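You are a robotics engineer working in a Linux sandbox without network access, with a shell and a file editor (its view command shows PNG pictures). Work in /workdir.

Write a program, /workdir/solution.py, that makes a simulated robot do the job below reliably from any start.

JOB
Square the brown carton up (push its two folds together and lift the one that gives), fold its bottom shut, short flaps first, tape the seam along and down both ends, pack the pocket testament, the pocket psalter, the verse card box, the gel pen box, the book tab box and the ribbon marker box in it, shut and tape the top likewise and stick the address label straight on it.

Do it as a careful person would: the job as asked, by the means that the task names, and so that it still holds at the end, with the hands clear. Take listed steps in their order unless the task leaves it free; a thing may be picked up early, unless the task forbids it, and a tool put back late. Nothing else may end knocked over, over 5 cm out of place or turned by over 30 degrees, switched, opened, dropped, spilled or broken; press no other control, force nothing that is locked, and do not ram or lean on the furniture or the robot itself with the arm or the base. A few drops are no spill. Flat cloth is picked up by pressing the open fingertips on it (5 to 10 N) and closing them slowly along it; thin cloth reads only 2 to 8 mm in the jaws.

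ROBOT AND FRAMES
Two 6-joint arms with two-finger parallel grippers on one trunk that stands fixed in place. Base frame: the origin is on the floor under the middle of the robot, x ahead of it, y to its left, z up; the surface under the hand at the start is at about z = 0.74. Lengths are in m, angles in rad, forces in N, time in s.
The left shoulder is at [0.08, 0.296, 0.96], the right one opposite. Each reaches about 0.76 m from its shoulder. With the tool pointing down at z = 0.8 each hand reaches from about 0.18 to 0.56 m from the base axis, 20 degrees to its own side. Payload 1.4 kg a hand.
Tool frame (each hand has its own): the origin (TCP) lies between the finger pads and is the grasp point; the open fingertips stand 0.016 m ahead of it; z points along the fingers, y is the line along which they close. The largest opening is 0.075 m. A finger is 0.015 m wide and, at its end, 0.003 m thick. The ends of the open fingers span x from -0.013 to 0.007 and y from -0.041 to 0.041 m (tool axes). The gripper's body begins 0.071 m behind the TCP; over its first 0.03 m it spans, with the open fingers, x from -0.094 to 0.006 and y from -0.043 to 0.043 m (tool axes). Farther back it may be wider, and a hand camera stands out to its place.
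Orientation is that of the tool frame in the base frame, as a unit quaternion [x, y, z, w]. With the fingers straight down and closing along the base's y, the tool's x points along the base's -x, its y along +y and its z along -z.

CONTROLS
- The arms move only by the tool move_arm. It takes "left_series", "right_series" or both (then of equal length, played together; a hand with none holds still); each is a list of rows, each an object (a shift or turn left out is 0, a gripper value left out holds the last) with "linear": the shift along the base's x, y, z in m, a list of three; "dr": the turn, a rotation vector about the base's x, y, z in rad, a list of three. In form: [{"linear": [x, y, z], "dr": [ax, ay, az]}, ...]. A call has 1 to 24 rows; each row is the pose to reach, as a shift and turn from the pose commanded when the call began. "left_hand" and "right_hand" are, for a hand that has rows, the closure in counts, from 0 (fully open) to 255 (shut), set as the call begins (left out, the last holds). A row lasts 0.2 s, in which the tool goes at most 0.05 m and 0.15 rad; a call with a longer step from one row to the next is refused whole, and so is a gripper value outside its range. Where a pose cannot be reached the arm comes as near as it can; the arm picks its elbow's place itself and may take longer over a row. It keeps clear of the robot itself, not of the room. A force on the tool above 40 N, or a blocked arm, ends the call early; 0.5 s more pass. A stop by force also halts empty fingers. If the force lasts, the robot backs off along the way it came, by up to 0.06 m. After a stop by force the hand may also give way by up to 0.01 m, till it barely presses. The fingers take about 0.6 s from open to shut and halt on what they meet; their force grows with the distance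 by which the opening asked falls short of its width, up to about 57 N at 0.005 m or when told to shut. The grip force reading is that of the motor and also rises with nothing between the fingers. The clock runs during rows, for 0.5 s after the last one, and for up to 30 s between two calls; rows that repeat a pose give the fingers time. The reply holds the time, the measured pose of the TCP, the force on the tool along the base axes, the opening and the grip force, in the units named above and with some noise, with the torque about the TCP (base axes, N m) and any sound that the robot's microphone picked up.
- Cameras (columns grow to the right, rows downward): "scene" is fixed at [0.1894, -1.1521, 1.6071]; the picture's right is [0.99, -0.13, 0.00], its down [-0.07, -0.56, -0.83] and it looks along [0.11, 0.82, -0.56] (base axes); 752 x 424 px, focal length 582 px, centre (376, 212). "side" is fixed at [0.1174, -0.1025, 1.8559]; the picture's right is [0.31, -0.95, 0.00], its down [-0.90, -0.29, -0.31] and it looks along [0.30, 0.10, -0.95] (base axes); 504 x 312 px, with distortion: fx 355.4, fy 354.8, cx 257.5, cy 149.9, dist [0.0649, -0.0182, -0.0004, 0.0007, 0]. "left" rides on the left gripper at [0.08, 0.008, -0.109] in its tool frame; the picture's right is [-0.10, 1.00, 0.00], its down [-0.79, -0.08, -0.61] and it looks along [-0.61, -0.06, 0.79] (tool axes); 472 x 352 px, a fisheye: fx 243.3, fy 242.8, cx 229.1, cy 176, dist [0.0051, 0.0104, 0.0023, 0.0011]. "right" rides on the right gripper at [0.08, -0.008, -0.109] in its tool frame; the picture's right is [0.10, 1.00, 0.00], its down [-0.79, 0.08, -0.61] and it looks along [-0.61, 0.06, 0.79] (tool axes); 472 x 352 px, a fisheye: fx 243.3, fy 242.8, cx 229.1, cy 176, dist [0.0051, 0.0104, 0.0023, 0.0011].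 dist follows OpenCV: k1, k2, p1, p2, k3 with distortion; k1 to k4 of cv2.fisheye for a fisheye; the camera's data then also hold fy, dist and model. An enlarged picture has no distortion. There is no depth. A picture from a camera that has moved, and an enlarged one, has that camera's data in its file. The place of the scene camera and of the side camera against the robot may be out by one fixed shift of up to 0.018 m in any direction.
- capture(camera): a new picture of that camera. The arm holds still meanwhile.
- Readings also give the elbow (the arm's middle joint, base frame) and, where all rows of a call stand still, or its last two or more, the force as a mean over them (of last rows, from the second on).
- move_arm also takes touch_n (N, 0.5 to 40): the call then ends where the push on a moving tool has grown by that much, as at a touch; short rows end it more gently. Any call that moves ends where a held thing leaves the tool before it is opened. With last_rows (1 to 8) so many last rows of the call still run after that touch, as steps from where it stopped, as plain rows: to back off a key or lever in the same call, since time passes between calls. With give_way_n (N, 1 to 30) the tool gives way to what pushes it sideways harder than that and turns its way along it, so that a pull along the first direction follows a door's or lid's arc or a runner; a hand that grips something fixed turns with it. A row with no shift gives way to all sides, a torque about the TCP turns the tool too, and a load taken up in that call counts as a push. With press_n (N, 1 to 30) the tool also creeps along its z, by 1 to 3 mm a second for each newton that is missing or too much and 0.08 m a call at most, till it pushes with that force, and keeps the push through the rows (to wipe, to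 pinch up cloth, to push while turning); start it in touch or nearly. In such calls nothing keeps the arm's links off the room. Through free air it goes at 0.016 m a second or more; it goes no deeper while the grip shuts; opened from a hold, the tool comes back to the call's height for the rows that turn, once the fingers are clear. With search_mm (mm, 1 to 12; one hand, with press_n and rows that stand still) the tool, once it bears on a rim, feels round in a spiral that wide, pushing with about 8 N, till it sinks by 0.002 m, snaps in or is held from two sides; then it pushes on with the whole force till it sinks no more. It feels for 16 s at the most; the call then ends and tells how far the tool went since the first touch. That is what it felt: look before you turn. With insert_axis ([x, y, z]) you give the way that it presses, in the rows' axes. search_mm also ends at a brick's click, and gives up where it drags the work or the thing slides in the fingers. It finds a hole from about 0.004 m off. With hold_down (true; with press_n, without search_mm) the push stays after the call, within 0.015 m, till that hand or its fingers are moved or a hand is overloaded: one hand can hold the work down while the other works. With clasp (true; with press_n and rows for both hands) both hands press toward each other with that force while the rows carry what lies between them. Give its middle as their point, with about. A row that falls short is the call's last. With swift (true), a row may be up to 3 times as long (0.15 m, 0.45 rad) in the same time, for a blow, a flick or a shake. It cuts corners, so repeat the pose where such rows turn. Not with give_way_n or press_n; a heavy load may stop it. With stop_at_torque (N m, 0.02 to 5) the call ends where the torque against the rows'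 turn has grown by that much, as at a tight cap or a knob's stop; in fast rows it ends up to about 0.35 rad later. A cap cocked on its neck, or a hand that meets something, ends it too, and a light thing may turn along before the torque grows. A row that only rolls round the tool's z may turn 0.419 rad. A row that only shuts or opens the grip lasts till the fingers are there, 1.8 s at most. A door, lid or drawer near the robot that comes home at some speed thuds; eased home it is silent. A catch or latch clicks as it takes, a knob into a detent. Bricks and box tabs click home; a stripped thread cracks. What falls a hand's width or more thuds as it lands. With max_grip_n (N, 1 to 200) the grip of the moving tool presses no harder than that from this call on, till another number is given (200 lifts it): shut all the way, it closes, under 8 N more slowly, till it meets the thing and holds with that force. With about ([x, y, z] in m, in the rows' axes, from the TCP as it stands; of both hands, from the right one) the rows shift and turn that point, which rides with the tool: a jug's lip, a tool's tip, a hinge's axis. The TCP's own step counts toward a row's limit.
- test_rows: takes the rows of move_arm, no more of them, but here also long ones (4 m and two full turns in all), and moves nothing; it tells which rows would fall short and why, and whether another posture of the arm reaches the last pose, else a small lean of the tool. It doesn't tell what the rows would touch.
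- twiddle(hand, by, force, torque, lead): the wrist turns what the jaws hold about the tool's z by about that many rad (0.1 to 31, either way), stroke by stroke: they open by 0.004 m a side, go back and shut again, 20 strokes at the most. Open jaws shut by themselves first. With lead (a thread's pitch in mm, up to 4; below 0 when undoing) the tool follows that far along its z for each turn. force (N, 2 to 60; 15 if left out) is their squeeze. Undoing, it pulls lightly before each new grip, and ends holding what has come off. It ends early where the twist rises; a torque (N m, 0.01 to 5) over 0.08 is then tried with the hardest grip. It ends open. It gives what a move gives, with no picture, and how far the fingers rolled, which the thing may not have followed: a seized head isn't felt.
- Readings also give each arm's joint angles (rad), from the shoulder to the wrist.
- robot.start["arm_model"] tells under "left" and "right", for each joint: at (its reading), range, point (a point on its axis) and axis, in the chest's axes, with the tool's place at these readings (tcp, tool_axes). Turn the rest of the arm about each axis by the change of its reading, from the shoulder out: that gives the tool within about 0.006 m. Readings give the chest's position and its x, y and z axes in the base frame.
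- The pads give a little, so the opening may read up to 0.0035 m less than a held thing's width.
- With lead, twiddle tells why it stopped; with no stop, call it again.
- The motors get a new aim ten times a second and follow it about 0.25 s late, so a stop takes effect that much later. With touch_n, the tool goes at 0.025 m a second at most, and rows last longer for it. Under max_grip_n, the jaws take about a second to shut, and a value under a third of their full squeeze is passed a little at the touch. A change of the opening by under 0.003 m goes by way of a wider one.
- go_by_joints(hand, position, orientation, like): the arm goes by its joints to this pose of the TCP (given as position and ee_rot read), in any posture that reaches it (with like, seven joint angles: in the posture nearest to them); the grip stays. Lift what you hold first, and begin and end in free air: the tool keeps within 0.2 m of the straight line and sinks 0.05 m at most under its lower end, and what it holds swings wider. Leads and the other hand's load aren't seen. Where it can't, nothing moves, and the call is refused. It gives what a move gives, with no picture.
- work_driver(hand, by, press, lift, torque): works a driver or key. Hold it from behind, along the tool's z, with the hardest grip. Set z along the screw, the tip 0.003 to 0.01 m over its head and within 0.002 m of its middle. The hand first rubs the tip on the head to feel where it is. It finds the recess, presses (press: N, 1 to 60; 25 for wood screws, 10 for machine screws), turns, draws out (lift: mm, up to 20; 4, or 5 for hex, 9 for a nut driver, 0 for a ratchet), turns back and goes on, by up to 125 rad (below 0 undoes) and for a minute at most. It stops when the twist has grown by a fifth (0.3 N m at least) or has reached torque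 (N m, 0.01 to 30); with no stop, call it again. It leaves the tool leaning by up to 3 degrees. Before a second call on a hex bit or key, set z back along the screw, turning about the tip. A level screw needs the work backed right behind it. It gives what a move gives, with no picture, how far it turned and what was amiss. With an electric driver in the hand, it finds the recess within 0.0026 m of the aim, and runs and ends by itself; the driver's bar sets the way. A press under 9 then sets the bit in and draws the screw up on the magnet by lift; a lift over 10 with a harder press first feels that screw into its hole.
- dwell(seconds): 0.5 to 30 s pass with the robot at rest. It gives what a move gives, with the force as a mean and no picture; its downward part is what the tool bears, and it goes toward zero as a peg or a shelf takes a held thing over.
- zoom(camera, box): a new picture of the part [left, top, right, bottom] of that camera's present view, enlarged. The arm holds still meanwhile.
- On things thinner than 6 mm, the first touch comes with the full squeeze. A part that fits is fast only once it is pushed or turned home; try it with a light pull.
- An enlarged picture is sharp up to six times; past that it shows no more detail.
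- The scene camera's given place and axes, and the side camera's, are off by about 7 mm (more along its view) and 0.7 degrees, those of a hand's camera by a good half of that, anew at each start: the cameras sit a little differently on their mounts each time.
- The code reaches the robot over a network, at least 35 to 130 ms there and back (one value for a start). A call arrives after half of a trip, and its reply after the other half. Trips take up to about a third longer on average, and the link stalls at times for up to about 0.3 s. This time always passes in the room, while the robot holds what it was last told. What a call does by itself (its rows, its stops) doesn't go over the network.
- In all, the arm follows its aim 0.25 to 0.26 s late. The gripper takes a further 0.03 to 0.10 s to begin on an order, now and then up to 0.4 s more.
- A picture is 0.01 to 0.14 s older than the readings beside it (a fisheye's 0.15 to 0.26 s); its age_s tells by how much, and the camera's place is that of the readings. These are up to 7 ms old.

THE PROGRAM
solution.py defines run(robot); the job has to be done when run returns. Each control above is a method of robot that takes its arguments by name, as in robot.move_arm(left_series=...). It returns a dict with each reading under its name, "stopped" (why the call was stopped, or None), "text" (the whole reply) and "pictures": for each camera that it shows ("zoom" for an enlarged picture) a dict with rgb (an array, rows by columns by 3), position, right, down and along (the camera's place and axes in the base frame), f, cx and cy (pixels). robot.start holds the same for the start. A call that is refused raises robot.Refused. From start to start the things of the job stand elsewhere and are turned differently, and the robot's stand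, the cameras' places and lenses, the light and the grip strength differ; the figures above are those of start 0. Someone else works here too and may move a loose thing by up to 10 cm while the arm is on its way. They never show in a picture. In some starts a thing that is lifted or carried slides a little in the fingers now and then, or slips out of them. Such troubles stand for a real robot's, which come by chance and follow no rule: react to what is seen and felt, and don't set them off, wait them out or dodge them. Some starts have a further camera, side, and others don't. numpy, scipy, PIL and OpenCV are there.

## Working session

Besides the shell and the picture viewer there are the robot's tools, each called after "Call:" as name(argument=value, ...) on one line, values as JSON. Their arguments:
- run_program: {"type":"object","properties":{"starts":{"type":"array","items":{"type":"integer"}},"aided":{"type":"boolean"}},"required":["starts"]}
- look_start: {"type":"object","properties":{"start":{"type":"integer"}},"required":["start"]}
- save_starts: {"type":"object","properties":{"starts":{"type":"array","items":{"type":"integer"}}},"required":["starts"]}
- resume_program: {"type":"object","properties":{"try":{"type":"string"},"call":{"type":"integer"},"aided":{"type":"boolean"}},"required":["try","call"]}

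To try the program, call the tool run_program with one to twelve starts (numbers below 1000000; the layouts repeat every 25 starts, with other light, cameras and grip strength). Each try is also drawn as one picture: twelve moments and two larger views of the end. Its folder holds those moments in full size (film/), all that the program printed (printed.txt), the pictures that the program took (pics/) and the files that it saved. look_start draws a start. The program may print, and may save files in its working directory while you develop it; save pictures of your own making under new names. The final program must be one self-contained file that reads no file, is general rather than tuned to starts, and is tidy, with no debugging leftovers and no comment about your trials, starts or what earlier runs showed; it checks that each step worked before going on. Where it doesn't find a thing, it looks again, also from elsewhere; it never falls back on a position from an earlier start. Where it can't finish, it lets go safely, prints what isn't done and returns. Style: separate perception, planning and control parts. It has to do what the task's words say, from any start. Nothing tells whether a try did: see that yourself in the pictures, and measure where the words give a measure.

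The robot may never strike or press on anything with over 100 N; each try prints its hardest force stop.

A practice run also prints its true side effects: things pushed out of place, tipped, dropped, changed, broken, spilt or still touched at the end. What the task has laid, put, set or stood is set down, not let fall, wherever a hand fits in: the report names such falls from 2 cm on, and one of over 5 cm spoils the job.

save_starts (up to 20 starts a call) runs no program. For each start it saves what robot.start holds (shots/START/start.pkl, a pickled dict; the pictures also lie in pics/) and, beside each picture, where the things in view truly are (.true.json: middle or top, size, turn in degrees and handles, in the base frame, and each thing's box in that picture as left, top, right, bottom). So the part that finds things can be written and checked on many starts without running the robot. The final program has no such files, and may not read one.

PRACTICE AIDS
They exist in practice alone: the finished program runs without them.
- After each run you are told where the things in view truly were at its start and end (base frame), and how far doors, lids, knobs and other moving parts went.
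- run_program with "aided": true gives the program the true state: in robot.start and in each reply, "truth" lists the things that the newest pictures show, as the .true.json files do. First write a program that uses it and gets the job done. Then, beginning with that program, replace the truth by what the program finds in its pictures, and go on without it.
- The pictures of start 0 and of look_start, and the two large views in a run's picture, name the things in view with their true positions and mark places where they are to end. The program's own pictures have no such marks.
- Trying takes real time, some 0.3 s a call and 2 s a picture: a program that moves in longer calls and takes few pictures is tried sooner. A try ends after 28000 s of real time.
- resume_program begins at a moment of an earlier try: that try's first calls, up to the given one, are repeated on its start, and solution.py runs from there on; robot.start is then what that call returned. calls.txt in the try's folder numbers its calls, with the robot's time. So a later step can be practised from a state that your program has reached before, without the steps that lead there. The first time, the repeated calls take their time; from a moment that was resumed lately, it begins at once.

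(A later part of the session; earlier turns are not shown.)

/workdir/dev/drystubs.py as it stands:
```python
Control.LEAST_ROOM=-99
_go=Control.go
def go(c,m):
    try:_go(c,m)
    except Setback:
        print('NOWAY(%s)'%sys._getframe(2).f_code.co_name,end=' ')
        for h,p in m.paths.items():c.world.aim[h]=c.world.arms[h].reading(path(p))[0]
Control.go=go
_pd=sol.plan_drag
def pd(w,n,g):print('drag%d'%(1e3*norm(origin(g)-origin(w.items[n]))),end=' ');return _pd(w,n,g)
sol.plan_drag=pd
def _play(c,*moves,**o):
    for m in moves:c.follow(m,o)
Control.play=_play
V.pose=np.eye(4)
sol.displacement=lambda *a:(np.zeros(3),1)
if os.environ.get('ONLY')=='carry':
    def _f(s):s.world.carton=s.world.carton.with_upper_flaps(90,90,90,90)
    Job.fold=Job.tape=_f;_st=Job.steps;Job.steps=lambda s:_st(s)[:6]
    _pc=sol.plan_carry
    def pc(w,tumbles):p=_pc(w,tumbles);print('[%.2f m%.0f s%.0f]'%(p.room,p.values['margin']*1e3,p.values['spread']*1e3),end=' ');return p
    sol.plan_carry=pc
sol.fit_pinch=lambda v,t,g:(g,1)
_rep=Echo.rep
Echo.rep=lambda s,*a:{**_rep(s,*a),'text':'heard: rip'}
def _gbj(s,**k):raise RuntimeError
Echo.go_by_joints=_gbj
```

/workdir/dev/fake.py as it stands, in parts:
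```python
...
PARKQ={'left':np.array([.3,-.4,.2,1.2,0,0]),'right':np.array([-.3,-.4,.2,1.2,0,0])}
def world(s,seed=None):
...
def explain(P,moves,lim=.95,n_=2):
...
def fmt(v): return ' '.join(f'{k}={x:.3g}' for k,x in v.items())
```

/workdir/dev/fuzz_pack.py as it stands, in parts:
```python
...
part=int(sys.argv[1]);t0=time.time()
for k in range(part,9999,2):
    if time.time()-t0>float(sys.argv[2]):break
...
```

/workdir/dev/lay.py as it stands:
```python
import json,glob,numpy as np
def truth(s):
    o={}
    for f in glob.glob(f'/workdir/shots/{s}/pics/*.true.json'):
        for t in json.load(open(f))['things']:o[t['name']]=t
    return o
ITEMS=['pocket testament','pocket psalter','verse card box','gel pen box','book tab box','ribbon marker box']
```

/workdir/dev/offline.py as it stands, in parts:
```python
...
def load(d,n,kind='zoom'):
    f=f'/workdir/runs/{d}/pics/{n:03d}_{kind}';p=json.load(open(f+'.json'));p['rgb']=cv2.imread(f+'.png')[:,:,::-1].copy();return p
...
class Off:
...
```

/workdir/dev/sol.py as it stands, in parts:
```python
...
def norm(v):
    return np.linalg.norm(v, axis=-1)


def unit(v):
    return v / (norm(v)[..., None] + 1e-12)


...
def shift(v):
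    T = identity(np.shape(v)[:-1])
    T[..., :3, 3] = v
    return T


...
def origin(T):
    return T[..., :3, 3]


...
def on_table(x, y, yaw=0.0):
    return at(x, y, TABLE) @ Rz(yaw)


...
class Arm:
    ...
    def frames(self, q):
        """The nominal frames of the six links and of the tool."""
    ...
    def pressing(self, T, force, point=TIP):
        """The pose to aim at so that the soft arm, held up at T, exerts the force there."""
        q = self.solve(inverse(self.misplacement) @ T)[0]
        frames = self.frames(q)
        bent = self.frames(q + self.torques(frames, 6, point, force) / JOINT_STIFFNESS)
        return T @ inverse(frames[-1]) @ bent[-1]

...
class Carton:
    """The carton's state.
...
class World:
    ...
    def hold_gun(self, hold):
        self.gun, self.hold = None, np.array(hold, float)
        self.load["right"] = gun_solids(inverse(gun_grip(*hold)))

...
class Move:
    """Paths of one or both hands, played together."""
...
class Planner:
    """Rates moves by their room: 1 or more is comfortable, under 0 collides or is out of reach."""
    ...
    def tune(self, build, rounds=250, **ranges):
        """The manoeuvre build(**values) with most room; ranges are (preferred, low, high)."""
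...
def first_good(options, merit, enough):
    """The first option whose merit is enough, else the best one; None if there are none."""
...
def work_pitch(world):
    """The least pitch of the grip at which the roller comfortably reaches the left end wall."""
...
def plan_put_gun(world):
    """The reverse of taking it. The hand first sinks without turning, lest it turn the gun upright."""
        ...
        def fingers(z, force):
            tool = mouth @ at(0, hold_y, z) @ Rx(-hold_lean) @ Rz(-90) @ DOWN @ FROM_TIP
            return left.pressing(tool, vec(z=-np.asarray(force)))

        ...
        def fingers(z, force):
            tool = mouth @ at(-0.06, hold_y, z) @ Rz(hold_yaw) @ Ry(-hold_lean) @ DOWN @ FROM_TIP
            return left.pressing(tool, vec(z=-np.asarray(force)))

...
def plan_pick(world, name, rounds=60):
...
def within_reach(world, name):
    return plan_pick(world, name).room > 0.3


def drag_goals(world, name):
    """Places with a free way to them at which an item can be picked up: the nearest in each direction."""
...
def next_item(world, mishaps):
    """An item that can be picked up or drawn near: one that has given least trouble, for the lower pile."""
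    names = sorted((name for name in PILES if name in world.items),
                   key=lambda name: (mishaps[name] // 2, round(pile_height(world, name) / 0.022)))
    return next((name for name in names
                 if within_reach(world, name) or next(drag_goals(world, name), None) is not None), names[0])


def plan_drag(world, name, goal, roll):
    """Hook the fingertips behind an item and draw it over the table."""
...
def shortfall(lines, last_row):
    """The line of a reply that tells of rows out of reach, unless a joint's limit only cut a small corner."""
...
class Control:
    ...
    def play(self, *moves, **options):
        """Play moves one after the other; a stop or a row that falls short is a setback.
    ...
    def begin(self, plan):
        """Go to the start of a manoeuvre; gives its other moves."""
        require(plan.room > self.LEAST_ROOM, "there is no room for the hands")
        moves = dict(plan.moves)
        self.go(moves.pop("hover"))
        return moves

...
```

Call:
resume_program(try="101_start501", call=284, aided=true)

```text
start 501: the program ran to its end; ended at 819 s after 78 calls; force stops 0; side effects: none; picture: runs/104_start501/film.png
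truly, at the start (base frame, m): pocket testament middle [0.297, 0.305, 0.752], turned -87.0 degrees; brown carton inside top [0.367, 0.129, 0.818], turned -100.0 degrees; pocket psalter middle [0.307, 0.424, 0.749], turned 6.0 degrees; verse card box middle [0.419, 0.305, 0.752], turned -92.0 degrees; gel pen box middle [0.519, 0.345, 0.751], turned 179.0 degrees; book tab box middle [0.392, 0.42, 0.75], turned 166.0 degrees; ribbon marker box middle [0.605, 0.354, 0.75], turned 163.0 degrees; address label middle [0.335, -0.375, 0.815], turned -90.0 degrees; brown carton back bottom flap middle [0.297, -0.011, 0.751], turned to 0.0 degrees (shut 90.0, open 0.0); brown carton front bottom flap middle [0.324, 0.136, 0.742], turned to 0.0 degrees (shut 90.0, open 0.0); brown carton back wall middle [0.385, -0.027, 0.751], turned to 178.0 degrees (shut 90.0, open 0.0); brown carton left bottom flap middle [0.334, 0.17, 0.748], turned to 0.0 degrees (shut 90.0, open 0.0); brown carton right wall middle [0.379, -0.062, 0.744], turned to 2.0 degrees (shut 90.0, open 0.0); brown carton left wall middle [0.417, 0.155, 0.748], turned to 2.0 degrees (shut 90.0, open 0.0); brown carton back top flap middle [0.472, -0.042, 0.751], turned to 0.0 degrees (shut 90.0, open 0.0); brown carton front top flap middle [0.498, 0.105, 0.742], turned to 0.0 degrees (shut 90.0, open 0.0)
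truly, at the end (base frame, m): brown carton middle [0.315, 0.021, 0.866], turned -84.0 degrees; pocket testament middle [0.297, 0.305, 0.752], turned -87.0 degrees; brown carton inside top [0.392, 0.029, 0.911], turned -84.0 degrees; pocket psalter middle [0.307, 0.424, 0.749], turned 6.0 degrees; verse card box middle [0.437, 0.329, 0.752], turned -85.0 degrees; gel pen box middle [0.519, 0.345, 0.751], turned 179.0 degrees; book tab box middle [0.392, 0.42, 0.75], turned 166.0 degrees; ribbon marker box middle [0.605, 0.354, 0.75], turned 163.0 degrees; address label middle [0.335, -0.375, 0.815], turned -90.0 degrees; brown carton right wall middle [0.404, -0.085, 0.866], turned to 88.1 degrees (shut 90.0, open 0.0); brown carton right bottom flap middle [0.401, -0.046, 0.913], turned to 90.0 degrees (shut 90.0, open 0.0); red tape gun middle [0.439, -0.236, 0.769], turned 2.0 degrees; brown carton left bottom flap middle [0.383, 0.1, 0.912], turned to 92.5 degrees (shut 90.0, open 0.0); brown carton front bottom flap middle [0.353, 0.025, 0.917], turned to 90.3 degrees (shut 90.0, open 0.0); label feeder middle [0.368, -0.375, 0.777], turned -90.0 degrees; brown carton right top flap middle [0.404, -0.085, 0.782], turned to -0.1 degrees (shut 90.0, open 0.0)
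truly, parts that move: brown carton back bottom flap turns from 90 (shut) to 0 (open) degrees: 0 at the start, 0 to 90.1 on the way, 90.1 at the end; brown carton front bottom flap turns from 90 (shut) to 0 (open) degrees: 0 at the start, 0 to 90.3 on the way, 90.3 at the end; brown carton back wall turns from 90 (shut) to 0 (open) degrees: 178 at the start, 91.9 to 178 on the way, 91.9 at the end; brown carton left bottom flap turns from 90 (shut) to 0 (open) degrees: 0 at the start, 0 to 92.5 on the way, 92.5 at the end; brown carton right wall turns from 90 (shut) to 0 (open) degrees: 2 at the start, 2 to 88.1 on the way, 88.1 at the end; brown carton left wall turns from 90 (shut) to 0 (open) degrees: 2 at the start, 2 to 88.1 on the way, 88.1 at the end; brown carton back top flap turns from 90 (shut) to 0 (open) degrees: 0 at the start, 0 to 0 on the way, 0 at the end; brown carton front top flap turns from 90 (shut) to 0 (open) degrees: 0 at the start, 0 to 0 on the way, 0 at the end
```

```bash
cd /workdir; sed 's/carton\[.*//' runs/104_start501/log.txt | cut -c1-170
```

```text
== step 5 call 284 645s cpu 0 put the tape gun back
 plan show_gun 2.99 0.0s y=-0.04 z=0.095 tilt=40 
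  *293 find_hold 174 10 -15 true [ 2. -1.  1.] tilt 87/87 yaw 91/92.0 q 0.72@1 0.86@2 0.42 0s
 plan put_gun -0.31 2.5s pitch=19.9 rear=59 slide=0.11 lag=1 sink:r.joint[0]=-0.31[  7  36  45 -90   3   0]
  !297 right hand out of reach, approached as far as the arm can: row 1 (row 1: joint 4 at its end (1 is at the shoulder); short by 0.01 m and 0.0 rad)
  #297 put_gun.land r:e[ 4  2 79] F[ 0  1 -2] ROLL[ 264 -326  -69] t-1 d[ 1  2 -3]T66  | 
  #298 None r:e[ 4  2 88] F[ 2  1 -5] w=0.022 ROLL[ 264 -326  -69] t-1 d[-13   1 -11]T76  | 
     . r:e[ 1  3 92] F[ 5  0 -7]  ROLL[ 228 -324 -105] t-1 d[-14  -1  -9]T80  
     . r:e[-3  2 94] F[ 4  0 -5]  ROLL[ 160 -320 -125] t-0 d[-16  -1  -6]T88  
  #300 put_gun.sink r:e[-2  3 94] F[ 4  0 -5] ROLL[ 160 -320 -125] t-0 d[-16  -1  -6]T88  | 
put the tape gun back: the right hand has missed its contact
  #302 None r:e[-3  3 93] F[ 3  0 -7] w=0.0218 ROLL[ 158 -320 -126] t-0 d[-16  -2  -6]T88  | 
FAIL gave up
 plan show_gun 2.96 0.0s y=-0.04 z=0.095 tilt=40 
  ?313 find_hold 174 10 -15 true [19.  1.  0.] tilt 89/96 yaw 96/113.0 q 0.65@5 0.62@4 0.00 0s
 plan put_gun -0.31 2.6s pitch=19.9 rear=59 slide=0.11 lag=1 sink:r.joint[0]=-0.31[  7  36  45 -90   3   0]
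  #316 put_gun.land r:e[ 0 -1  4] F[0 0 4] ROLL[ 240 -335 -152] t-3 d[-14   0  -5]T80  | 
  #317 None r:e[ 0 -1 13] F[1 1 1] w=0.0219 ROLL[ 240 -335 -152] t-3 d[-14   1  -6]T81  | 
     . r:e[ 1 -1  4] F[ 3 -1 -6]  ROLL[ 192 -338 -204] t-3 d[40 -2 22]T55  
     . r:e[-1 -4 -4] F[ 1  0 -6]  ROLL[ 116 -334 -230] t-2 d[69  0 35]T46  
  #319 put_gun.sink r:e[-2 -4 -4] F[ 1  0 -6] ROLL[ 116 -334 -230] t-2 d[69  0 35]T46  | 
     . r:e[-1 -3 -2] F[ 2  0 -6]  ROLL[ -66 -318 -262] t0 d[123   7  50]T30  
     . r:e[ 1 -3  1] F[-4 -1 -1]  ROLL[-215 -307 -273] t3 d[168  11  55]T12  
     . r:e[ 6 -2  2] F[-4  0  7]  ROLL[-287 -298 -269] t7 d[188  10  54]T0  
  #322 put_gun.swivel r:e[ 6 -2  2] F[-4  0  7] ROLL[-287 -298 -269] t7 d[188  10  54]T0  | 
  #323 None r:e[ 2 -1  1] F[ 1 -1  1] w=0.0503 ROLL[-293 -296 -268] t7 d[192   9  55]T0  | 
  #324 put_gun.free r:e[-1 -1 -1] F[ 0  1 -3]  | 
  *327 find_gun tilt 0/0 home 20,-1,0 true -5,2,0 q 0.86 0s
  *332 find_gun tilt 0/0 home 21,-4,0 true -5,-1,0 q 0.83 0s
 plan take_gun 1.11 0.1s pitch=20.3 rear=66.6 slide=0.0133 lag=1 
  *335 stayed True q 0.78@1 0s
  #336 take_gun.lower r:e[0 0 1] F[0 1 3]  | 
  #337 None r:e[0 0 0] F[0 0 1] w=0.0222  | 
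  #339 take_gun.swivel r:e[ -2  -1 -25] F[-3 -1 -1] ROLL[ 212 -336 -165] t-3 d[3 2 7]T70  | 
  #340 None r:e[ -2  -1 -25] F[-4 -1 -1] w=0.0217 ROLL[ 213 -336 -165] t-3 d[2 2 7]T70  | 
  #341 take_gun.lift r:e[ -3   0 -25] F[-2  0 -7] ROLL[ 200 -336 -123] t-3 d[3 1 7]T73  | 
 plan show_gun 3.01 0.0s y=-0.04 z=0.095 tilt=40 
  *348 find_hold 163 11 -5 true [-4. -1.  1.] tilt 89/92 yaw 101/103.0 q 0.80@4 0.68@4 0.85 0s
 plan put_gun 1.01 0.0s pitch=5.88 rear=56.1 slide=-0.00451 lag=1.11 
  #351 put_gun.land r:e[ -2   0 -11] F[ 0  1 -5] ROLL[ 112 -325 -158] t-2 d[ 7  2 -3]T72  | 
  #352 None r:e[ -2   0 -11] F[ 2  1 -6] w=0.0221 ROLL[ 112 -325 -158] t-2 d[ 7  2 -3]T72  | 
     . r:e[ 2  0 11] F[ 4  0 -2]  ROLL[ 103 -327 -176] t-3 d[26  2  7]T62  
     . r:e[ 6  0 14] F[-2 -1  4]  ROLL[  33 -323 -197] t-2 d[53  3 16]T56  
     . r:e[ 6  0 14] F[-3 -1  3]  ROLL[  32 -323 -197] t-2 d[54  3 16]T56  
  #355 put_gun.sink r:e[ 6  0 14] F[-3 -1  3] ROLL[  32 -323 -197] t-2 d[54  3 16]T56  | 
     . r:e[-1 -3 -1] F[-6 -1 -2]  ROLL[-216 -306 -238] t2 d[159   8  32]T22  
     . r:e[ 1 -3  0] F[-4 -2  1]  ROLL[-303 -298 -233] t8 d[191   9  29]T1  
  #357 put_gun.swivel r:e[ 1 -3  0] F[-4 -2  1] ROLL[-303 -298 -233] t8 d[191   9  29]T1  | 
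  #358 None r:e[ 1 -1  0] F[0 0 1] w=0.0499 ROLL[-304 -296 -233] t8 d[191   8  28]T0  | 
  #359 put_gun.free r:e[-1 -2 -1] F[ 1  0 -3]  | 
  *362 find_gun tilt 0/0 home 13,-5,-1 true -4,3,1 q 0.81 0s
```

```bash
cd /workdir && grep -h -A1 "out of reach" runs/0[6-9]?_start*/log.txt runs/100_start*/log.txt | grep -A1 "at its end" | sed 's/carton\[.*//;s/out of reach, approached as far as the arm can//;s/(1 is at the shoulder)//' | grep -v "^--" | cut -c1-170 | tail -24; sed -n 295,299p runs/104_start501/calls.txt; sed -n 11,15p runs/104_start501/calls.txt
```

```text
right hand : row 5 (row 5: joint 4 at its end ; short by 0.004 m and 0.035 rad)
  *418 find_carton 345,55,3 t2 w88 true 0,-2,1 t2 w88 q 0.18 0.84 1s
pack the goods: left hand : row 4 (row 4: joint 4 at its end ; short by 0.013 m and 0.017 rad)
  *595 find_carton 434,-58,2 t3 w88 3/-1/2/-3 true 1,1,0 t3 w88 1/-0/1/-2 q 0.81 1s
295 676.1 s move_arm
296 677.8 s move_arm
297 678.6 s move_arm
298 680.4 s move_arm
299 682.0 s move_arm
11 18.1 s dwell
12 18.2 s zoom
13 21.3 s move_arm
14 22.4 s dwell
15 22.7 s zoom
```

```bash
cd /workdir && tools/ed <<'E'
cut('60','def shortfall(','class Control','')
sub('60','''        trouble = self.reply["stopped"] or shortfall(lines, min(len(np.unique(p, axis=0)) for p in rows.values()))
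''','''        trouble = self.reply["stopped"] or next((line for line in lines if "out of reach" in line), None)
''')
sub('54','''    work, sink = dict(touch=("table",)), 12

    def build(rear, **values):''','''    work = dict(touch=("table",))

    def build(rear, sink, **values):''')
sub('54','slack=0.022','slack=0.03')
sub('54','''rear=(54, 46, 59),
                                                 slide=(0.02, -0.02, 0.11), lag=(1, 1, 1.6))''','''rear=(54, 46, 59),
                                                 sink=(12, 11, 21), slide=(0.02, -0.02, 0.11), lag=(1, 1, 1.6))''')
sub('00','import re\n','')
E
grep -n "\bre\." src/*.py | head; tools/py - <<'E'
from fake import *
import pickle,glob
F=sorted(glob.glob('/workdir/runs/099_start*/snap05.pkl')+glob.glob('/workdir/runs/100_start*/snap05.pkl'))[::2]+['/workdir/runs/101_start501/snap05.pkl']
for f in F:
    w=pickle.load(open(f,'rb'))[3]['world'];w.opening['right']=.022;p0=work_pitch(w);o=f'{f[-14:-11]} {p0}'
    w.aim['left']=w.arms['left'].frames(PARKQ['left'])[-1]
    for d in(-8,10):
        w.hold_gun((p0+d,0,-.015));pl=plan_put_gun(w);v=pl.values
        o+=f" | {pl.room:.1f} land {v['rear']+v['sink']:.0f} p{v['pitch']:.0f} s{v['slide']:.2f} "+explain(Planner(replace(w,load={})),pl.moves,.5,1)
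    print(o)
E
```

```text
426 160 | 1.3 land 66 p15 s0.02  | 1.3 land 78 p13 s-0.02 
430 152 | 3.4 land 66 p20 s0.02  | 2.9 land 70 p20 s-0.01 
434 148 | 2.0 land 66 p20 s0.02  | 2.0 land 66 p20 s0.02 
439 156 | 2.9 land 72 p-15 s0.08  | 1.1 land 76 p1 s0.07 
442 168 | 1.1 land 70 p-1 s0.02  | 0.4 land 80 p-0 s0.11 sink:r.joint[0]=0.43[ 13  22  60 -86   4  -1]
449 152 | 1.3 land 62 p-7 s0.08  | 1.5 land 69 p-9 s0.11 
455 152 | 3.4 land 66 p20 s0.02  | 3.4 land 74 p20 s0.02 
460 156 | 1.1 land 66 p18 s0.02  | 1.1 land 70 p19 s0.08 
462 160 | 1.1 land 66 p20 s0.02  | 1.6 land 77 p15 s0.06 
470 152 | 3.1 land 66 p20 s0.02  | 1.2 land 67 p27 s0.02 
473 148 | 1.3 land 66 p20 s0.02  | 1.2 land 66 p20 s0.02 
501 164 | 1.1 land 66 p17 s0.02  | 1.6 land 77 p13 s0.10 
```

```bash
cd /workdir && tools/ed <<'E'
cut('56','def best_drag(','def next_item(','')
sub('56','''def within_reach(world, name):
    return plan_pick(world, name).room > 0.3
''','''def within_reach(world, name, room=0.3):
    return plan_pick(world, name).room > room
''')
sub('56','def plan_stow(','''def plan_tow(world, name, goal, flip):
    """Grip an item wherever it can be reached, and slide it over the table."""
    length, width = ITEMS[name][:2]
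    wide, work = {"left": min(FULL_OPENING, width + 0.022)}, dict(touch=("table", *world.items), ignore=(name,))

    def build(pitch, along):
        grip = Rz(flip) @ at(along, 0, TIP_HEIGHT + 0.003) @ Ry(-pitch) @ DOWN @ FROM_TIP
        return {"hover": Move({"left": at(z=0.04) @ world.items[name] @ grip}, opening=wide),
                "lower": Move({"left": world.items[name] @ grip}, 0.01, 1, **work),
                "grip": Move({"left": world.items[name] @ grip}, rest=5, opening={"left": width - 0.008}, **work),
                "draw": Move({"left": goal @ grip}, 0.015, 1, **work),
                "open": Move({"left": goal @ grip}, rest=2, opening=wide, **work),
                "free": Move({"left": at(z=0.06) @ goal @ grip}, 0.015, **work)}

    return Planner(world).tune(build, pitch=(20, -35, 66), along=(0, 0.012 - length / 2, length / 2 - 0.012))


def best_drag(world, name):
    """A plan that brings an item within reach, with its goal; or None."""
    planners = [partial(plan_drag, roll=0), partial(plan_tow, flip=0), partial(plan_tow, flip=180),
                partial(plan_drag, roll=90), partial(plan_drag, roll=-90)]
    drags = ((planner(world, name, goal), goal) for goal in islice(drag_goals(world, name), 3) for planner in planners)
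    return first_good(drags, lambda drag: drag[0].room, 0.5)


def plan_stow(''')
sub('70','''            if within_reach(world, name):
                return
            drag''','''            if within_reach(world, name, 0.3 - 0.3 * (self.mishaps[name] // 2)):
                return
            drag''')
sub('70','''            control.play(*control.begin(plan).values())
            world.items[name] = goal''','''            control.play(*control.begin(plan).values(), max_grip_n=LIGHT_GRIP)
            world.items[name] = goal''')
E
sed -i 's/^for k in range(part,9999,2):/for k in (list(map(int,sys.argv[3:])) or range(part,9999,2)):/' dev/fuzz_pack.py; tools/build; export OMP_NUM_THREADS=1 OPENBLAS_NUM_THREADS=1; (python3 dev/fuzz_pack.py 0 100 36 42 48 72 84 116 > /tmp/a.txt &  python3 dev/fuzz_pack.py 0 100 128 136 160 164 196 226 7; wait; cat /tmp/a.txt) | cut -c1-230
```

```text
128 400 pocket p [0.205 0.279] 20: NONE 1.49 [136.   0.] pitch=-15.4 along=0.03 
136 418 ribbon m [0.796 0.274] 85: NONE -0.39 [-236.    0.] pitch=63.2 yaw=-10.9 roll=89.7 hover:l.joint[0]=0.15[ -3  91 -67   3  11  96]
160 400 book tab [0.187 0.323] 50: 0.73 [128.  47.] pitch=-23.7 along=0.023 
164 408 pocket t [0.183 0.203] 123: NONE -0.19 [104.  38.] pitch=-21.1 along=0.032 hover:l.free[0]=-0.19(finger/stand)
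196 408 pocket p [0.184 0.328] 36: 0.65 [151.  55.] pitch=-26 along=0.03 
226 404 book tab [0.646 0.2  ] 170: -0.19 [11. 60.] pitch=57.5 yaw=27.1 roll=41.5 hover:l.free[0]=-0.19(finger/fixed) -0.17 [-11.  60.] pitch=61.2 yaw=37.2 roll=-89.9 hover:l.free[0]=-0.17(finger/fixed)
7 416 ribbon m [0.829 0.2  ] 35: NONE -1.75 [-175.   64.] pitch=65.8 yaw=31.1 roll=89.9 hover:l.joint[0]=-1.14[-10  97 -76   6  11 102]
36 408 pocket p [0.188 0.349] 20: 1.22 [175.  64.] pitch=-18.2 along=0.03 
42 426 pocket t [0.202 0.344] 13: NONE 1.15 [136.   0.] pitch=-12.1 along=0.0287 
48 439 pocket p [0.181 0.303] 133: 0.50 [104.  87.] pitch=-21.9 along=0.03 
72 418 ribbon m [0.807 0.253] 53: -0.85 [-181.  152.] pitch=63.9 yaw=17.9 roll=90.7 hover:l.joint[0]=-0.29[ -6  96 -77   7  12  98] -0.84 [-186.    0.] pitch=64.1 yaw=18 roll=90.2 hover:l.joint[0]=-0.27[ -6  96 -77   7  12  97]
84 449 pocket t [0.212 0.14 ] 97: 0.21 [57. 21.] pitch=49.3 yaw=16.8 roll=-46 hover:l.free[0]=0.21(finger/stand) 0.21 [47. 39.] pitch=45.1 yaw=19.8 roll=-51.6 hover:l.free[0]=0.21(finger/stand)
116 449 pocket p [0.196 0.398] 99: -0.24 [ 57. -21.] pitch=58.1 yaw=-12.9 roll=-79.6 hover:l.free[0]=-0.24(finger/stand) -0.24 [ 57. -21.] pitch=59 yaw=-14.3 roll=-79.7 hover:l.free[0]=-0.24(finger/stand)
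```

```bash
cd /workdir && tools/ed <<'E'
sub('56','spot = shift(pull * unit(way)) @ side','spot = shift(np.multiply.outer(pull, unit(way))) @ side')
sub('56','Move(fingers(0, 0.06, 0), opening','Move(fingers(0.025, 0.06, 0), opening')
sub('56','Move(fingers(0, 0.008, 1), 0.01','Move(fingers([0.01, 0, 0], [0.042, 0.028, 0.008], 1), 0.01')
E
tools/py - <<'E'
from offline import *
o=Off('101_start503');w=o.w;w.carton=Carton(on_table(.376,-.063,2),3,88,(90,)*4)
for h in HANDS:w.aim[h]=w.arms[h].frames(PARKQ[h])[-1]
P={'pocket testament':(.19,.113,103),'pocket psalter':(.243,.303,61),'verse card box':(.373,.131,-21),'gel pen box':(.478,.249,-87),'book tab box':(.366,.241,135),'ribbon marker box':(.595,.188,102)}
w.items={n:on_table(*p) for n,p in P.items()};n='pocket testament'
print(plan_pick(w,n).room)
for g in islice(drag_goals(w,n),2):
  for pl in [partial(plan_drag, roll=0), partial(plan_tow, flip=0), partial(plan_tow, flip=180),partial(plan_drag, roll=90), partial(plan_drag, roll=-90)]:
    p=pl(w,n,g);print(origin(g)[:2],round(p.room,2),fmt(p.values),explain(Planner(w),p.moves,.5,2))
E
```

```text
101_start503 q 0.5
-1.1837575890754166
[0.276 0.113] -0.17 pitch=54.1 yaw=34.2 roll=-69.5 hover:l.free[0]=0.26(finger/stand) hook:l.free[1]=-0.17(cam/stand)
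[0.276 0.113] -1.75 pitch=-31.1 along=0.032 hover:l.joint[0]=-0.89[ -15  -13   88    4   27 -123] hover:l.free[0]=-1.72(body/stand)
[0.276 0.113] -1.26 pitch=39.5 along=0.032 hover:l.free[0]=-1.26(finger/stand) lower:l.free[0]=-1.17(finger/stand)
[0.276 0.113] -0.17 pitch=44.2 yaw=20 roll=130 hover:l.free[0]=0.28(finger/stand) hook:l.free[1]=-0.17(finger/stand)
[0.276 0.113] -0.17 pitch=54 yaw=33.9 roll=-71.6 hover:l.free[0]=0.27(finger/stand) hook:l.free[1]=-0.17(cam/stand)
[0.271 0.142] -0.17 pitch=49.3 yaw=12.8 roll=-67 hover:l.free[0]=0.24(finger/stand) hook:l.free[0]=-0.17(finger/stand)
[0.271 0.142] -1.75 pitch=-31.2 along=0.032 hover:l.joint[0]=-0.88[ -15  -13   88    4   27 -123] hover:l.free[0]=-1.73(body/stand)
[0.271 0.142] -1.45 pitch=16.1 along=0.0275 hover:l.free[0]=-0.92(finger/stand) lower:l.free[0]=-1.45(finger/stand)
[0.271 0.142] -0.43 pitch=29.5 yaw=-35.2 roll=99.5 hover:l.free[0]=0.04(finger/stand) hook:l.free[1]=-0.43(finger/stand)
[0.271 0.142] -0.17 pitch=49.1 yaw=19.6 roll=-88.6 hover:l.free[0]=0.25(finger/stand) hook:l.free[0]=-0.17(finger/stand)
```

```bash
cd /workdir && tools/ed <<'E'
sub('56','def best_drag(','''def plan_shove(world, name, goal):
    """Press the fingertips on top of an item and slide it over the table."""
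    arm, top = world.arms["left"], origin(world.items[name] @ at(z=ITEMS[name][2]))
    way = origin(goal) - origin(world.items[name])
    work = dict(touch=("table", *world.items), ignore=(name,))

    def build(pitch, yaw, roll):
        def fingers(share, z, force):
            tool = shift(top + share * way + vec(z=z)) @ Rz(yaw) @ Ry(-pitch) @ DOWN @ Rz(roll) @ FROM_TIP
            return {"left": arm.pressing(tool, force * (0.6 * share * unit(way) + vec(z=-1)))}

        return {"hover": Move(fingers(0, 0.03, 0), opening={"left": 0.0}),
                "press": Move(fingers(0, 0, 8), 0.008, 1, **work),
                "draw": Move(fingers(1, 0, 8), 0.01, 1, **work),
                "ease": Move(fingers(1, 0.004, 0), 0.01, **work),
                "free": Move(fingers(1, 0.05, 0), 0.015, **work)}

    return Planner(world).tune(build, pitch=(-22, -33, -18), yaw=(0, -180, 180), roll=(0, -180, 180))


def best_drag(''')
sub('56','partial(plan_drag, roll=-90)]','partial(plan_drag, roll=-90), plan_shove]')
E
tools/py - <<'E'
from offline import *
o=Off('101_start503');w=o.w;w.carton=Carton(on_table(.376,-.063,2),3,88,(90,)*4)
for h in HANDS:w.aim[h]=w.arms[h].frames(PARKQ[h])[-1]
P={'pocket testament':(.19,.113,103),'pocket psalter':(.243,.303,61),'verse card box':(.373,.131,-21),'gel pen box':(.478,.249,-87),'book tab box':(.366,.241,135),'ribbon marker box':(.595,.188,102)}
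w.items={n:on_table(*p) for n,p in P.items()};n='pocket testament'
for g in islice(drag_goals(w,n),3):
    p=plan_shove(w,n,g);print(origin(g)[:2],round(p.room,2),fmt(p.values),explain(Planner(w),p.moves,.9,2))
E
python3 - <<'E'
import glob,re,collections
D=collections.defaultdict(list)
for f in sorted(glob.glob('runs/099_start*/log.txt')+glob.glob('runs/100_start*/log.txt')):
    if f[14:17] in('447','449','452','466'):continue
    for l in open(f):
        m=re.match(r' plan (\w+) (\S+) (.*)',l)
        if m and m[1] not in('pick','peel','label'):
            w=min(re.findall(r'(\S+\]=(-?[\d.]+)\S*)',m[3]) or[('',9)],key=lambda a:float(a[1]))[0]
            D[m[1]].append((float(m[2]),f[14:17],w[:42]))
for k,v in D.items():
    v.sort();print(k,len(v),sum(a[0]<0 for a in v),*[f'{a:.2f}/{b}:{c}' for a,b,c in v[:3] if a<.15])
E
awk '$1>330' runs/101_start503/calls.txt | awk '{printf "%s:%d:%s ", $1,$2,substr($4,1,2)} END{print ""}' | cut -c1-700
```

```text
[0.276 0.113] 0.96 pitch=-22.2 yaw=34.8 roll=25.9 
[0.271 0.142] 0.95 pitch=-22 yaw=0 roll=-48.3 
[0.275 0.184] 0.95 pitch=-22.5 yaw=23.4 roll=-4.69 
crack 20 0 0.02/457:brace:l.free[0]=0.02(finger/box)
raise 21 0
carry 61 0
short_flaps 40 0
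long_flaps 40 1 -0.02/442:press:l.free[0]=-0.02(cam/stand)
take_gun 42 0
show_gun 295 0
tack 46 0
strip_end 80 1 -1.80/439:near:l.joint[0]=-1.80[
strip 44 0
put_gun 41 0
stow 124 3 -0.07/473:free:l.work[0]=-0.07(finger/carton) -0.02/470:enter:l.work[4]=-0.02(cam/carton) -0.01/468:enter:l.work[5]=-0.01(cam/carton)
drag 24 0
dab 20 1 -0.06/460:dab:l.free[17]=-0.06(finger/packed)
331:724:mo 332:725:dw 333:725:zo 334:726:dw 335:726:zo 336:741:mo 337:744:mo 338:750:mo 339:751:mo 340:752:dw 341:752:zo 342:753:dw 343:753:zo 344:754:mo 345:756:mo 346:761:mo 347:762:mo 348:764:mo 349:766:mo 350:771:mo 351:776:mo 352:778:mo 353:784:mo 354:788:mo 355:789:dw 356:789:zo 357:790:dw 358:790:zo 359:793:mo 360:794:dw 361:794:zo 362:797:mo 363:798:dw 364:798:zo 365:799:dw 366:802:mo 367:802:go 368:803:go 369:806:mo 370:807:dw 371:807:zo 372:811:mo 373:815:mo 374:817:dw 375:819:mo 376:819:go 377:820:go 378:823:mo 379:824:dw 380:824:zo 381:829:mo 382:833:mo 383:835:dw 384:837:mo 385:838:go 386:838:go 387:841:mo 388:842:dw 389:843:zo 390:847:mo 391:852:mo 392:853:dw 393:855:mo 394:856
```

```bash
cd /workdir && tools/ed <<'E'
sub('56','''[partial(plan_drag, roll=0), partial(plan_tow, flip=0), partial(plan_tow, flip=180),
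                partial(plan_drag, roll=90), partial(plan_drag, roll=-90), plan_shove]''','''[*(partial(plan_tow, flip=flip) for flip in (0, 180)),
                *(partial(plan_hook, roll=roll) for roll in (0, 90, -90)), plan_shove]''')
sub('56','def plan_drag(','def plan_hook(')
sub('56','''"dab": Move({"left": dabs}, 0.009, touch=("carton",)),
                "free": Move(press(places[-1], 0.06, 0), touch=("carton",))}''','''"dab": Move({"left": dabs}, 0.009, touch=("carton",), ignore=("packed",)),
                "free": Move(press(places[-1], 0.06, 0), touch=("carton",))}''')
E
grep -n "drag\|next_item" dev/dry.py | cut -c1-220; LIM=0.2 tools/dryall 7 16; tools/bak pre105; tools/sol "tries=3"
```

```text
                                                  ~~~~^^^^^^^^^^^^^^^^^^^^^^^^^^^^^^^^^^^^^^^^^
                                                  ~~~~^^^^^^^^^^^^^^^^^^^^^^^^^^^^^^^^^^^^^^^^^
  File "<string>", line 9, in <module>
  File "<string>", line 9, in <module>
AttributeError: module 'sol' has no attribute 'plan_drag'. Did you mean: 'plan_dab'?
AttributeError: module 'sol' has no attribute 'plan_drag'. Did you mean: 'plan_dab'?
```

```bash
cd /workdir && cat dev/dry.py | cut -c1-200 | head -5; grep -n "drag\|next_item" dev/dry*.py tools/dry | cut -c1-330
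```

```text
"""dry N...: the whole job on an echoing robot with ideal perception, per layout"""
import sys,os,re;sys.path.insert(0,'/workdir/dev')
import sol,pickle,lay,fake,time
from sol import *
class Echo:
dev/drystubs.py:9:_pd=sol.plan_drag
dev/drystubs.py:10:def pd(w,n,g):print('drag%d'%(1e3*norm(origin(g)-origin(w.items[n]))),end=' ');return _pd(w,n,g)
dev/drystubs.py:11:sol.plan_drag=pd
```

```bash
cd /workdir && sed -i '9,11d' dev/drystubs.py && cat >> dev/drystubs.py <<'E'
_pd=sol.best_drag
def pd(w,n):
    r=_pd(w,n);print('%s%d'%(list(r[0].moves)[1],1e3*norm(origin(r[1])-origin(w.items[n]))) if r else 'nodrag',end=' ');return r
sol.best_drag=pd
E
LIM=0.2 tools/dryall 7 16; tools/sol "tries=3"
```

```text
7 [0.483 0.02 ] crack0.crease:l.free=-0.05(finger/box) carry0.near:r.free=-0.10(body/gun) tow3.draw:l.joint=-8.55 lower35 tow3.draw:l.free=-1.79(L3/carton) tow3.hover:l.joint=-1.17 hook110 ABABAB
16 [ 0.485 -0.019] carry0.near:r.free=0.19(body/gun) tow3.hover:l.joint=-8.13 lower85 tow3.draw:l.joint=-2.60 tow3.hover:l.joint=-2.04 hook135 ABABAB
```

Call:
run_program(starts=[500,503,507,512,513,514,515,516,517,518,519,520], aided=true)

```text
start 500: the program ran to its end; ended at 1605 s after 736 calls; force stops 0; side effects: none; picture: runs/105_start500/film.png
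truly, at the start (base frame, m): brown carton middle [0.335, 0.068, 0.742], turned -89.0 degrees; pocket testament middle [0.429, 0.295, 0.752], turned -42.0 degrees; brown carton inside top [0.291, 0.067, 0.818], turned -89.0 degrees; pocket psalter middle [0.28, 0.268, 0.749], turned -76.0 degrees; verse card box middle [0.634, 0.263, 0.752], turned 147.0 degrees; gel pen box middle [0.544, 0.258, 0.751], turned 179.0 degrees; book tab box middle [0.257, 0.363, 0.75], turned -42.0 degrees; ribbon marker box middle [0.612, 0.388, 0.75], turned -90.0 degrees; address label middle [0.327, -0.439, 0.815], turned -94.0 degrees; brown carton back bottom flap middle [0.249, -0.083, 0.751], turned to 0.0 degrees (shut 90.0, open 0.0); brown carton front bottom flap middle [0.247, 0.067, 0.742], turned to 0.0 degrees (shut 90.0, open 0.0); brown carton back wall middle [0.338, -0.082, 0.751], turned to 178.0 degrees (shut 90.0, open 0.0); brown carton left bottom flap middle [0.25, 0.102, 0.748], turned to 0.0 degrees (shut 90.0, open 0.0); brown carton left wall middle [0.335, 0.103, 0.748], turned to 2.0 degrees (shut 90.0, open 0.0); brown carton right bottom flap middle [0.254, -0.118, 0.744], turned to -0.0 degrees (shut 90.0, open 0.0); brown carton right wall middle [0.339, -0.117, 0.744], turned to 2.0 degrees (shut 90.0, open 0.0)
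truly, at the end (base frame, m): brown carton middle [0.469, -0.022, 0.792], turned -87.0 degrees; pocket testament middle [0.366, -0.09, 0.759], turned -177.0 degrees; brown carton inside top [0.392, -0.027, 0.748], turned -87.0 degrees; pocket psalter middle [0.37, -0.091, 0.78], turned -177.0 degrees; verse card box middle [0.366, -0.092, 0.801], turned 3.0 degrees; gel pen box middle [0.428, -0.055, 0.758], turned -175.0 degrees; book tab box middle [0.431, -0.089, 0.799], turned -176.0 degrees; ribbon marker box middle [0.43, -0.082, 0.779], turned -176.0 degrees; address label middle [0.433, -0.046, 0.845], turned 4.0 degrees; brown carton right top flap middle [0.396, -0.101, 0.839], turned to 89.9 degrees (shut 90.0, open 0.0); brown carton left top flap middle [0.388, 0.046, 0.837], turned to 92.9 degrees (shut 90.0, open 0.0); brown carton back top flap middle [0.354, -0.031, 0.843], turned to 90.0 degrees (shut 90.0, open 0.0); brown carton right wall middle [0.399, -0.139, 0.792], turned to 89.3 degrees (shut 90.0, open 0.0); brown carton left wall middle [0.385, 0.084, 0.792], turned to 89.3 degrees (shut 90.0, open 0.0); brown carton back wall middle [0.316, -0.033, 0.792], turned to 90.7 degrees (shut 90.0, open 0.0); brown carton front top flap middle [0.431, -0.025, 0.843], turned to 90.2 degrees (shut 90.0, open 0.0)
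truly, parts that move: brown carton back bottom flap turns from 90 (shut) to 0 (open) degrees: 0 at the start, 0 to 90.5 on the way, 90 at the end; brown carton front bottom flap turns from 90 (shut) to 0 (open) degrees: 0 at the start, 0 to 90.5 on the way, 90 at the end; brown carton back wall turns from 90 (shut) to 0 (open) degrees: 178 at the start, 45 to 178 on the way, 90.7 at the end; brown carton left bottom flap turns from 90 (shut) to 0 (open) degrees: 0 at the start, 0 to 151.4 on the way, 89.7 at the end; brown carton left wall turns from 90 (shut) to 0 (open) degrees: 2 at the start, 2 to 135.1 on the way, 89.3 at the end; brown carton right bottom flap turns from 90 (shut) to 0 (open) degrees: -0 at the start, -0 to 153.7 on the way, 89.7 at the end; brown carton right wall turns from 90 (shut) to 0 (open) degrees: 2 at the start, 2 to 135.1 on the way, 89.3 at the end; brown carton left top flap turns from 90 (shut) to 0 (open) degrees: 0 at the start, 0 to 156.8 on the way, 92.9 at the end

start 503: the program ran to its end; ended at 1567 s after 715 calls; force stops 0; side effects: none; picture: runs/105_start503/film.png
truly, at the start (base frame, m): brown carton middle [0.32, -0.058, 0.742], turned -87.0 degrees; pocket testament middle [0.248, 0.171, 0.752], turned 7.0 degrees; brown carton inside top [0.276, -0.06, 0.818], turned -87.0 degrees; pocket psalter middle [0.243, 0.303, 0.749], turned -29.0 degrees; verse card box middle [0.373, 0.131, 0.752], turned -111.0 degrees; gel pen box middle [0.478, 0.249, 0.751], turned -177.0 degrees; book tab box middle [0.366, 0.241, 0.75], turned 45.0 degrees; ribbon marker box middle [0.595, 0.188, 0.75], turned 12.0 degrees; address label middle [0.255, -0.53, 0.815], turned -88.0 degrees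; brown carton left wall middle [0.318, -0.023, 0.748], turned to 2.0 degrees (shut 90.0, open 0.0); brown carton front top flap middle [0.409, -0.052, 0.742], turned to 0.0 degrees (shut 90.0, open 0.0); brown carton left top flap middle [0.403, -0.018, 0.748], turned to 0.0 degrees (shut 90.0, open 0.0); brown carton left bottom flap middle [0.233, -0.028, 0.748], turned to 0.0 degrees (shut 90.0, open 0.0); brown carton front bottom flap middle [0.232, -0.063, 0.742], turned to 0.0 degrees (shut 90.0, open 0.0); brown carton back wall middle [0.329, -0.207, 0.751], turned to 178.0 degrees (shut 90.0, open 0.0); brown carton back top flap middle [0.418, -0.202, 0.751], turned to 0.0 degrees (shut 90.0, open 0.0)
truly, at the end (base frame, m): brown carton middle [0.442, -0.057, 0.792], turned -94.0 degrees; pocket testament middle [0.328, -0.112, 0.759], turned -5.0 degrees; brown carton inside top [0.365, -0.052, 0.748], turned -94.0 degrees; pocket psalter middle [0.328, -0.112, 0.78], turned 176.0 degrees; verse card box middle [0.328, -0.111, 0.801], turned 176.0 degrees; gel pen box middle [0.398, -0.074, 0.758], turned -4.0 degrees; book tab box middle [0.391, -0.119, 0.799], turned -5.0 degrees; ribbon marker box middle [0.394, -0.111, 0.779], turned -3.0 degrees; address label middle [0.404, -0.047, 0.845], turned -4.0 degrees; brown carton right top flap middle [0.358, -0.128, 0.839], turned to 89.9 degrees (shut 90.0, open 0.0); brown carton left top flap middle [0.372, 0.019, 0.839], turned to 89.9 degrees (shut 90.0, open 0.0); brown carton back top flap middle [0.326, -0.055, 0.843], turned to 90.1 degrees (shut 90.0, open 0.0); brown carton right wall middle [0.356, -0.166, 0.792], turned to 87.6 degrees (shut 90.0, open 0.0); brown carton left wall middle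 [0.373, 0.057, 0.792], turned to 87.6 degrees (shut 90.0, open 0.0); brown carton back wall middle [0.288, -0.052, 0.792], turned to 92.4 degrees (shut 90.0, open 0.0); brown carton front top flap middle [0.404, -0.054, 0.843], turned to 90.2 degrees (shut 90.0, open 0.0)
truly, parts that move: brown carton left wall turns from 90 (shut) to 0 (open) degrees: 2 at the start, 2 to 115.4 on the way, 87.6 at the end; brown carton front top flap turns from 90 (shut) to 0 (open) degrees: 0 at the start, -1.5 to 90.3 on the way, 90.2 at the end; brown carton left top flap turns from 90 (shut) to 0 (open) degrees: 0 at the start, 0 to 145.5 on the way, 89.9 at the end; brown carton left bottom flap turns from 90 (shut) to 0 (open) degrees: 0 at the start, 0 to 147.7 on the way, 89.7 at the end; brown carton front bottom flap turns from 90 (shut) to 0 (open) degrees: 0 at the start, -1.3 to 90.3 on the way, 90 at the end; brown carton back wall turns from 90 (shut) to 0 (open) degrees: 178 at the start, 45 to 178 on the way, 92.4 at the end; brown carton back top flap turns from 90 (shut) to 0 (open) degrees: 0 at the start, 0 to 90.8 on the way, 90.1 at the end; brown carton right wall turns from 90 (shut) to 0 (open) degrees: 2 at the start, 2 to 135.1 on the way, 87.6 at the end

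start 507: the program ran to its end; ended at 1570 s after 728 calls; force stops 0; side effects: none; picture: runs/105_start507/film.png
truly, at the start (base frame, m): brown carton middle [0.483, 0.02, 0.742], turned -89.0 degrees; pocket testament middle [0.31, 0.23, 0.752], turned 82.0 degrees; brown carton inside top [0.438, 0.019, 0.818], turned -89.0 degrees; pocket psalter middle [0.364, 0.319, 0.749], turned -77.0 degrees; verse card box middle [0.48, 0.187, 0.752], turned -83.0 degrees; gel pen box middle [0.599, 0.347, 0.751], turned 80.0 degrees; book tab box middle [0.582, 0.251, 0.75], turned -31.0 degrees; ribbon marker box middle [0.731, 0.211, 0.75], turned 131.0 degrees; address label middle [0.439, -0.492, 0.815], turned -87.0 degrees; brown carton back bottom flap middle [0.396, -0.131, 0.751], turned to 0.0 degrees (shut 90.0, open 0.0); brown carton front bottom flap middle [0.394, 0.018, 0.742], turned to 0.0 degrees (shut 90.0, open 0.0); brown carton left bottom flap middle [0.398, 0.054, 0.748], turned to 0.0 degrees (shut 90.0, open 0.0); brown carton back wall middle [0.485, -0.13, 0.751], turned to 178.0 degrees (shut 90.0, open 0.0); brown carton left wall middle [0.483, 0.055, 0.748], turned to 2.0 degrees (shut 90.0, open 0.0); brown carton back top flap middle [0.574, -0.129, 0.751], turned to 0.0 degrees (shut 90.0, open 0.0); red tape gun middle [0.438, -0.319, 0.769], turned -2.0 degrees
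truly, at the end (base frame, m): brown carton middle [0.496, -0.009, 0.792], turned -91.0 degrees; pocket testament middle [0.387, -0.066, 0.759], turned 0.0 degrees; brown carton inside top [0.419, -0.008, 0.748], turned -91.0 degrees; pocket psalter middle [0.388, -0.07, 0.78], turned 180.0 degrees; verse card box middle [0.387, -0.068, 0.801], turned -180.0 degrees; gel pen box middle [0.453, -0.047, 0.758], turned 1.0 degrees; book tab box middle [0.451, -0.066, 0.799], turned 180.0 degrees; ribbon marker box middle [0.452, -0.058, 0.779], turned 0.0 degrees; address label middle [0.377, -0.004, 0.845], turned 0.0 degrees; brown carton right top flap middle [0.416, -0.085, 0.839], turned to 90.0 degrees (shut 90.0, open 0.0); brown carton back top flap middle [0.38, -0.014, 0.843], turned to 90.3 degrees (shut 90.0, open 0.0); brown carton left top flap middle [0.421, 0.062, 0.839], turned to 90.1 degrees (shut 90.0, open 0.0); brown carton right wall middle [0.417, -0.123, 0.792], turned to 87.5 degrees (shut 90.0, open 0.0); brown carton back wall middle [0.342, -0.014, 0.792], turned to 92.5 degrees (shut 90.0, open 0.0); brown carton front top flap middle [0.457, -0.008, 0.843], turned to 90.1 degrees (shut 90.0, open 0.0); brown carton left wall middle [0.42, 0.101, 0.792], turned to 87.5 degrees (shut 90.0, open 0.0)
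truly, parts that move: brown carton back bottom flap turns from 90 (shut) to 0 (open) degrees: 0 at the start, 0 to 90.4 on the way, 90 at the end; brown carton front bottom flap turns from 90 (shut) to 0 (open) degrees: 0 at the start, 0 to 90.4 on the way, 90 at the end; brown carton left bottom flap turns from 90 (shut) to 0 (open) degrees: 0 at the start, 0 to 152.3 on the way, 89.7 at the end; brown carton back wall turns from 90 (shut) to 0 (open) degrees: 178 at the start, 45 to 178 on the way, 92.5 at the end; brown carton left wall turns from 90 (shut) to 0 (open) degrees: 2 at the start, 2 to 135 on the way, 87.5 at the end; brown carton back top flap turns from 90 (shut) to 0 (open) degrees: 0 at the start, 0 to 90.8 on the way, 90.3 at the end; brown carton right bottom flap turns from 90 (shut) to 0 (open) degrees: -0 at the start, -0 to 152.5 on the way, 89.7 at the end; brown carton right wall turns from 90 (shut) to 0 (open) degrees: 2 at the start, 2 to 135 on the way, 87.5 at the end

start 512: the program ran to its end; ended at 1622 s after 722 calls; force stops 0; side effects: none; picture: runs/105_start512/film.png
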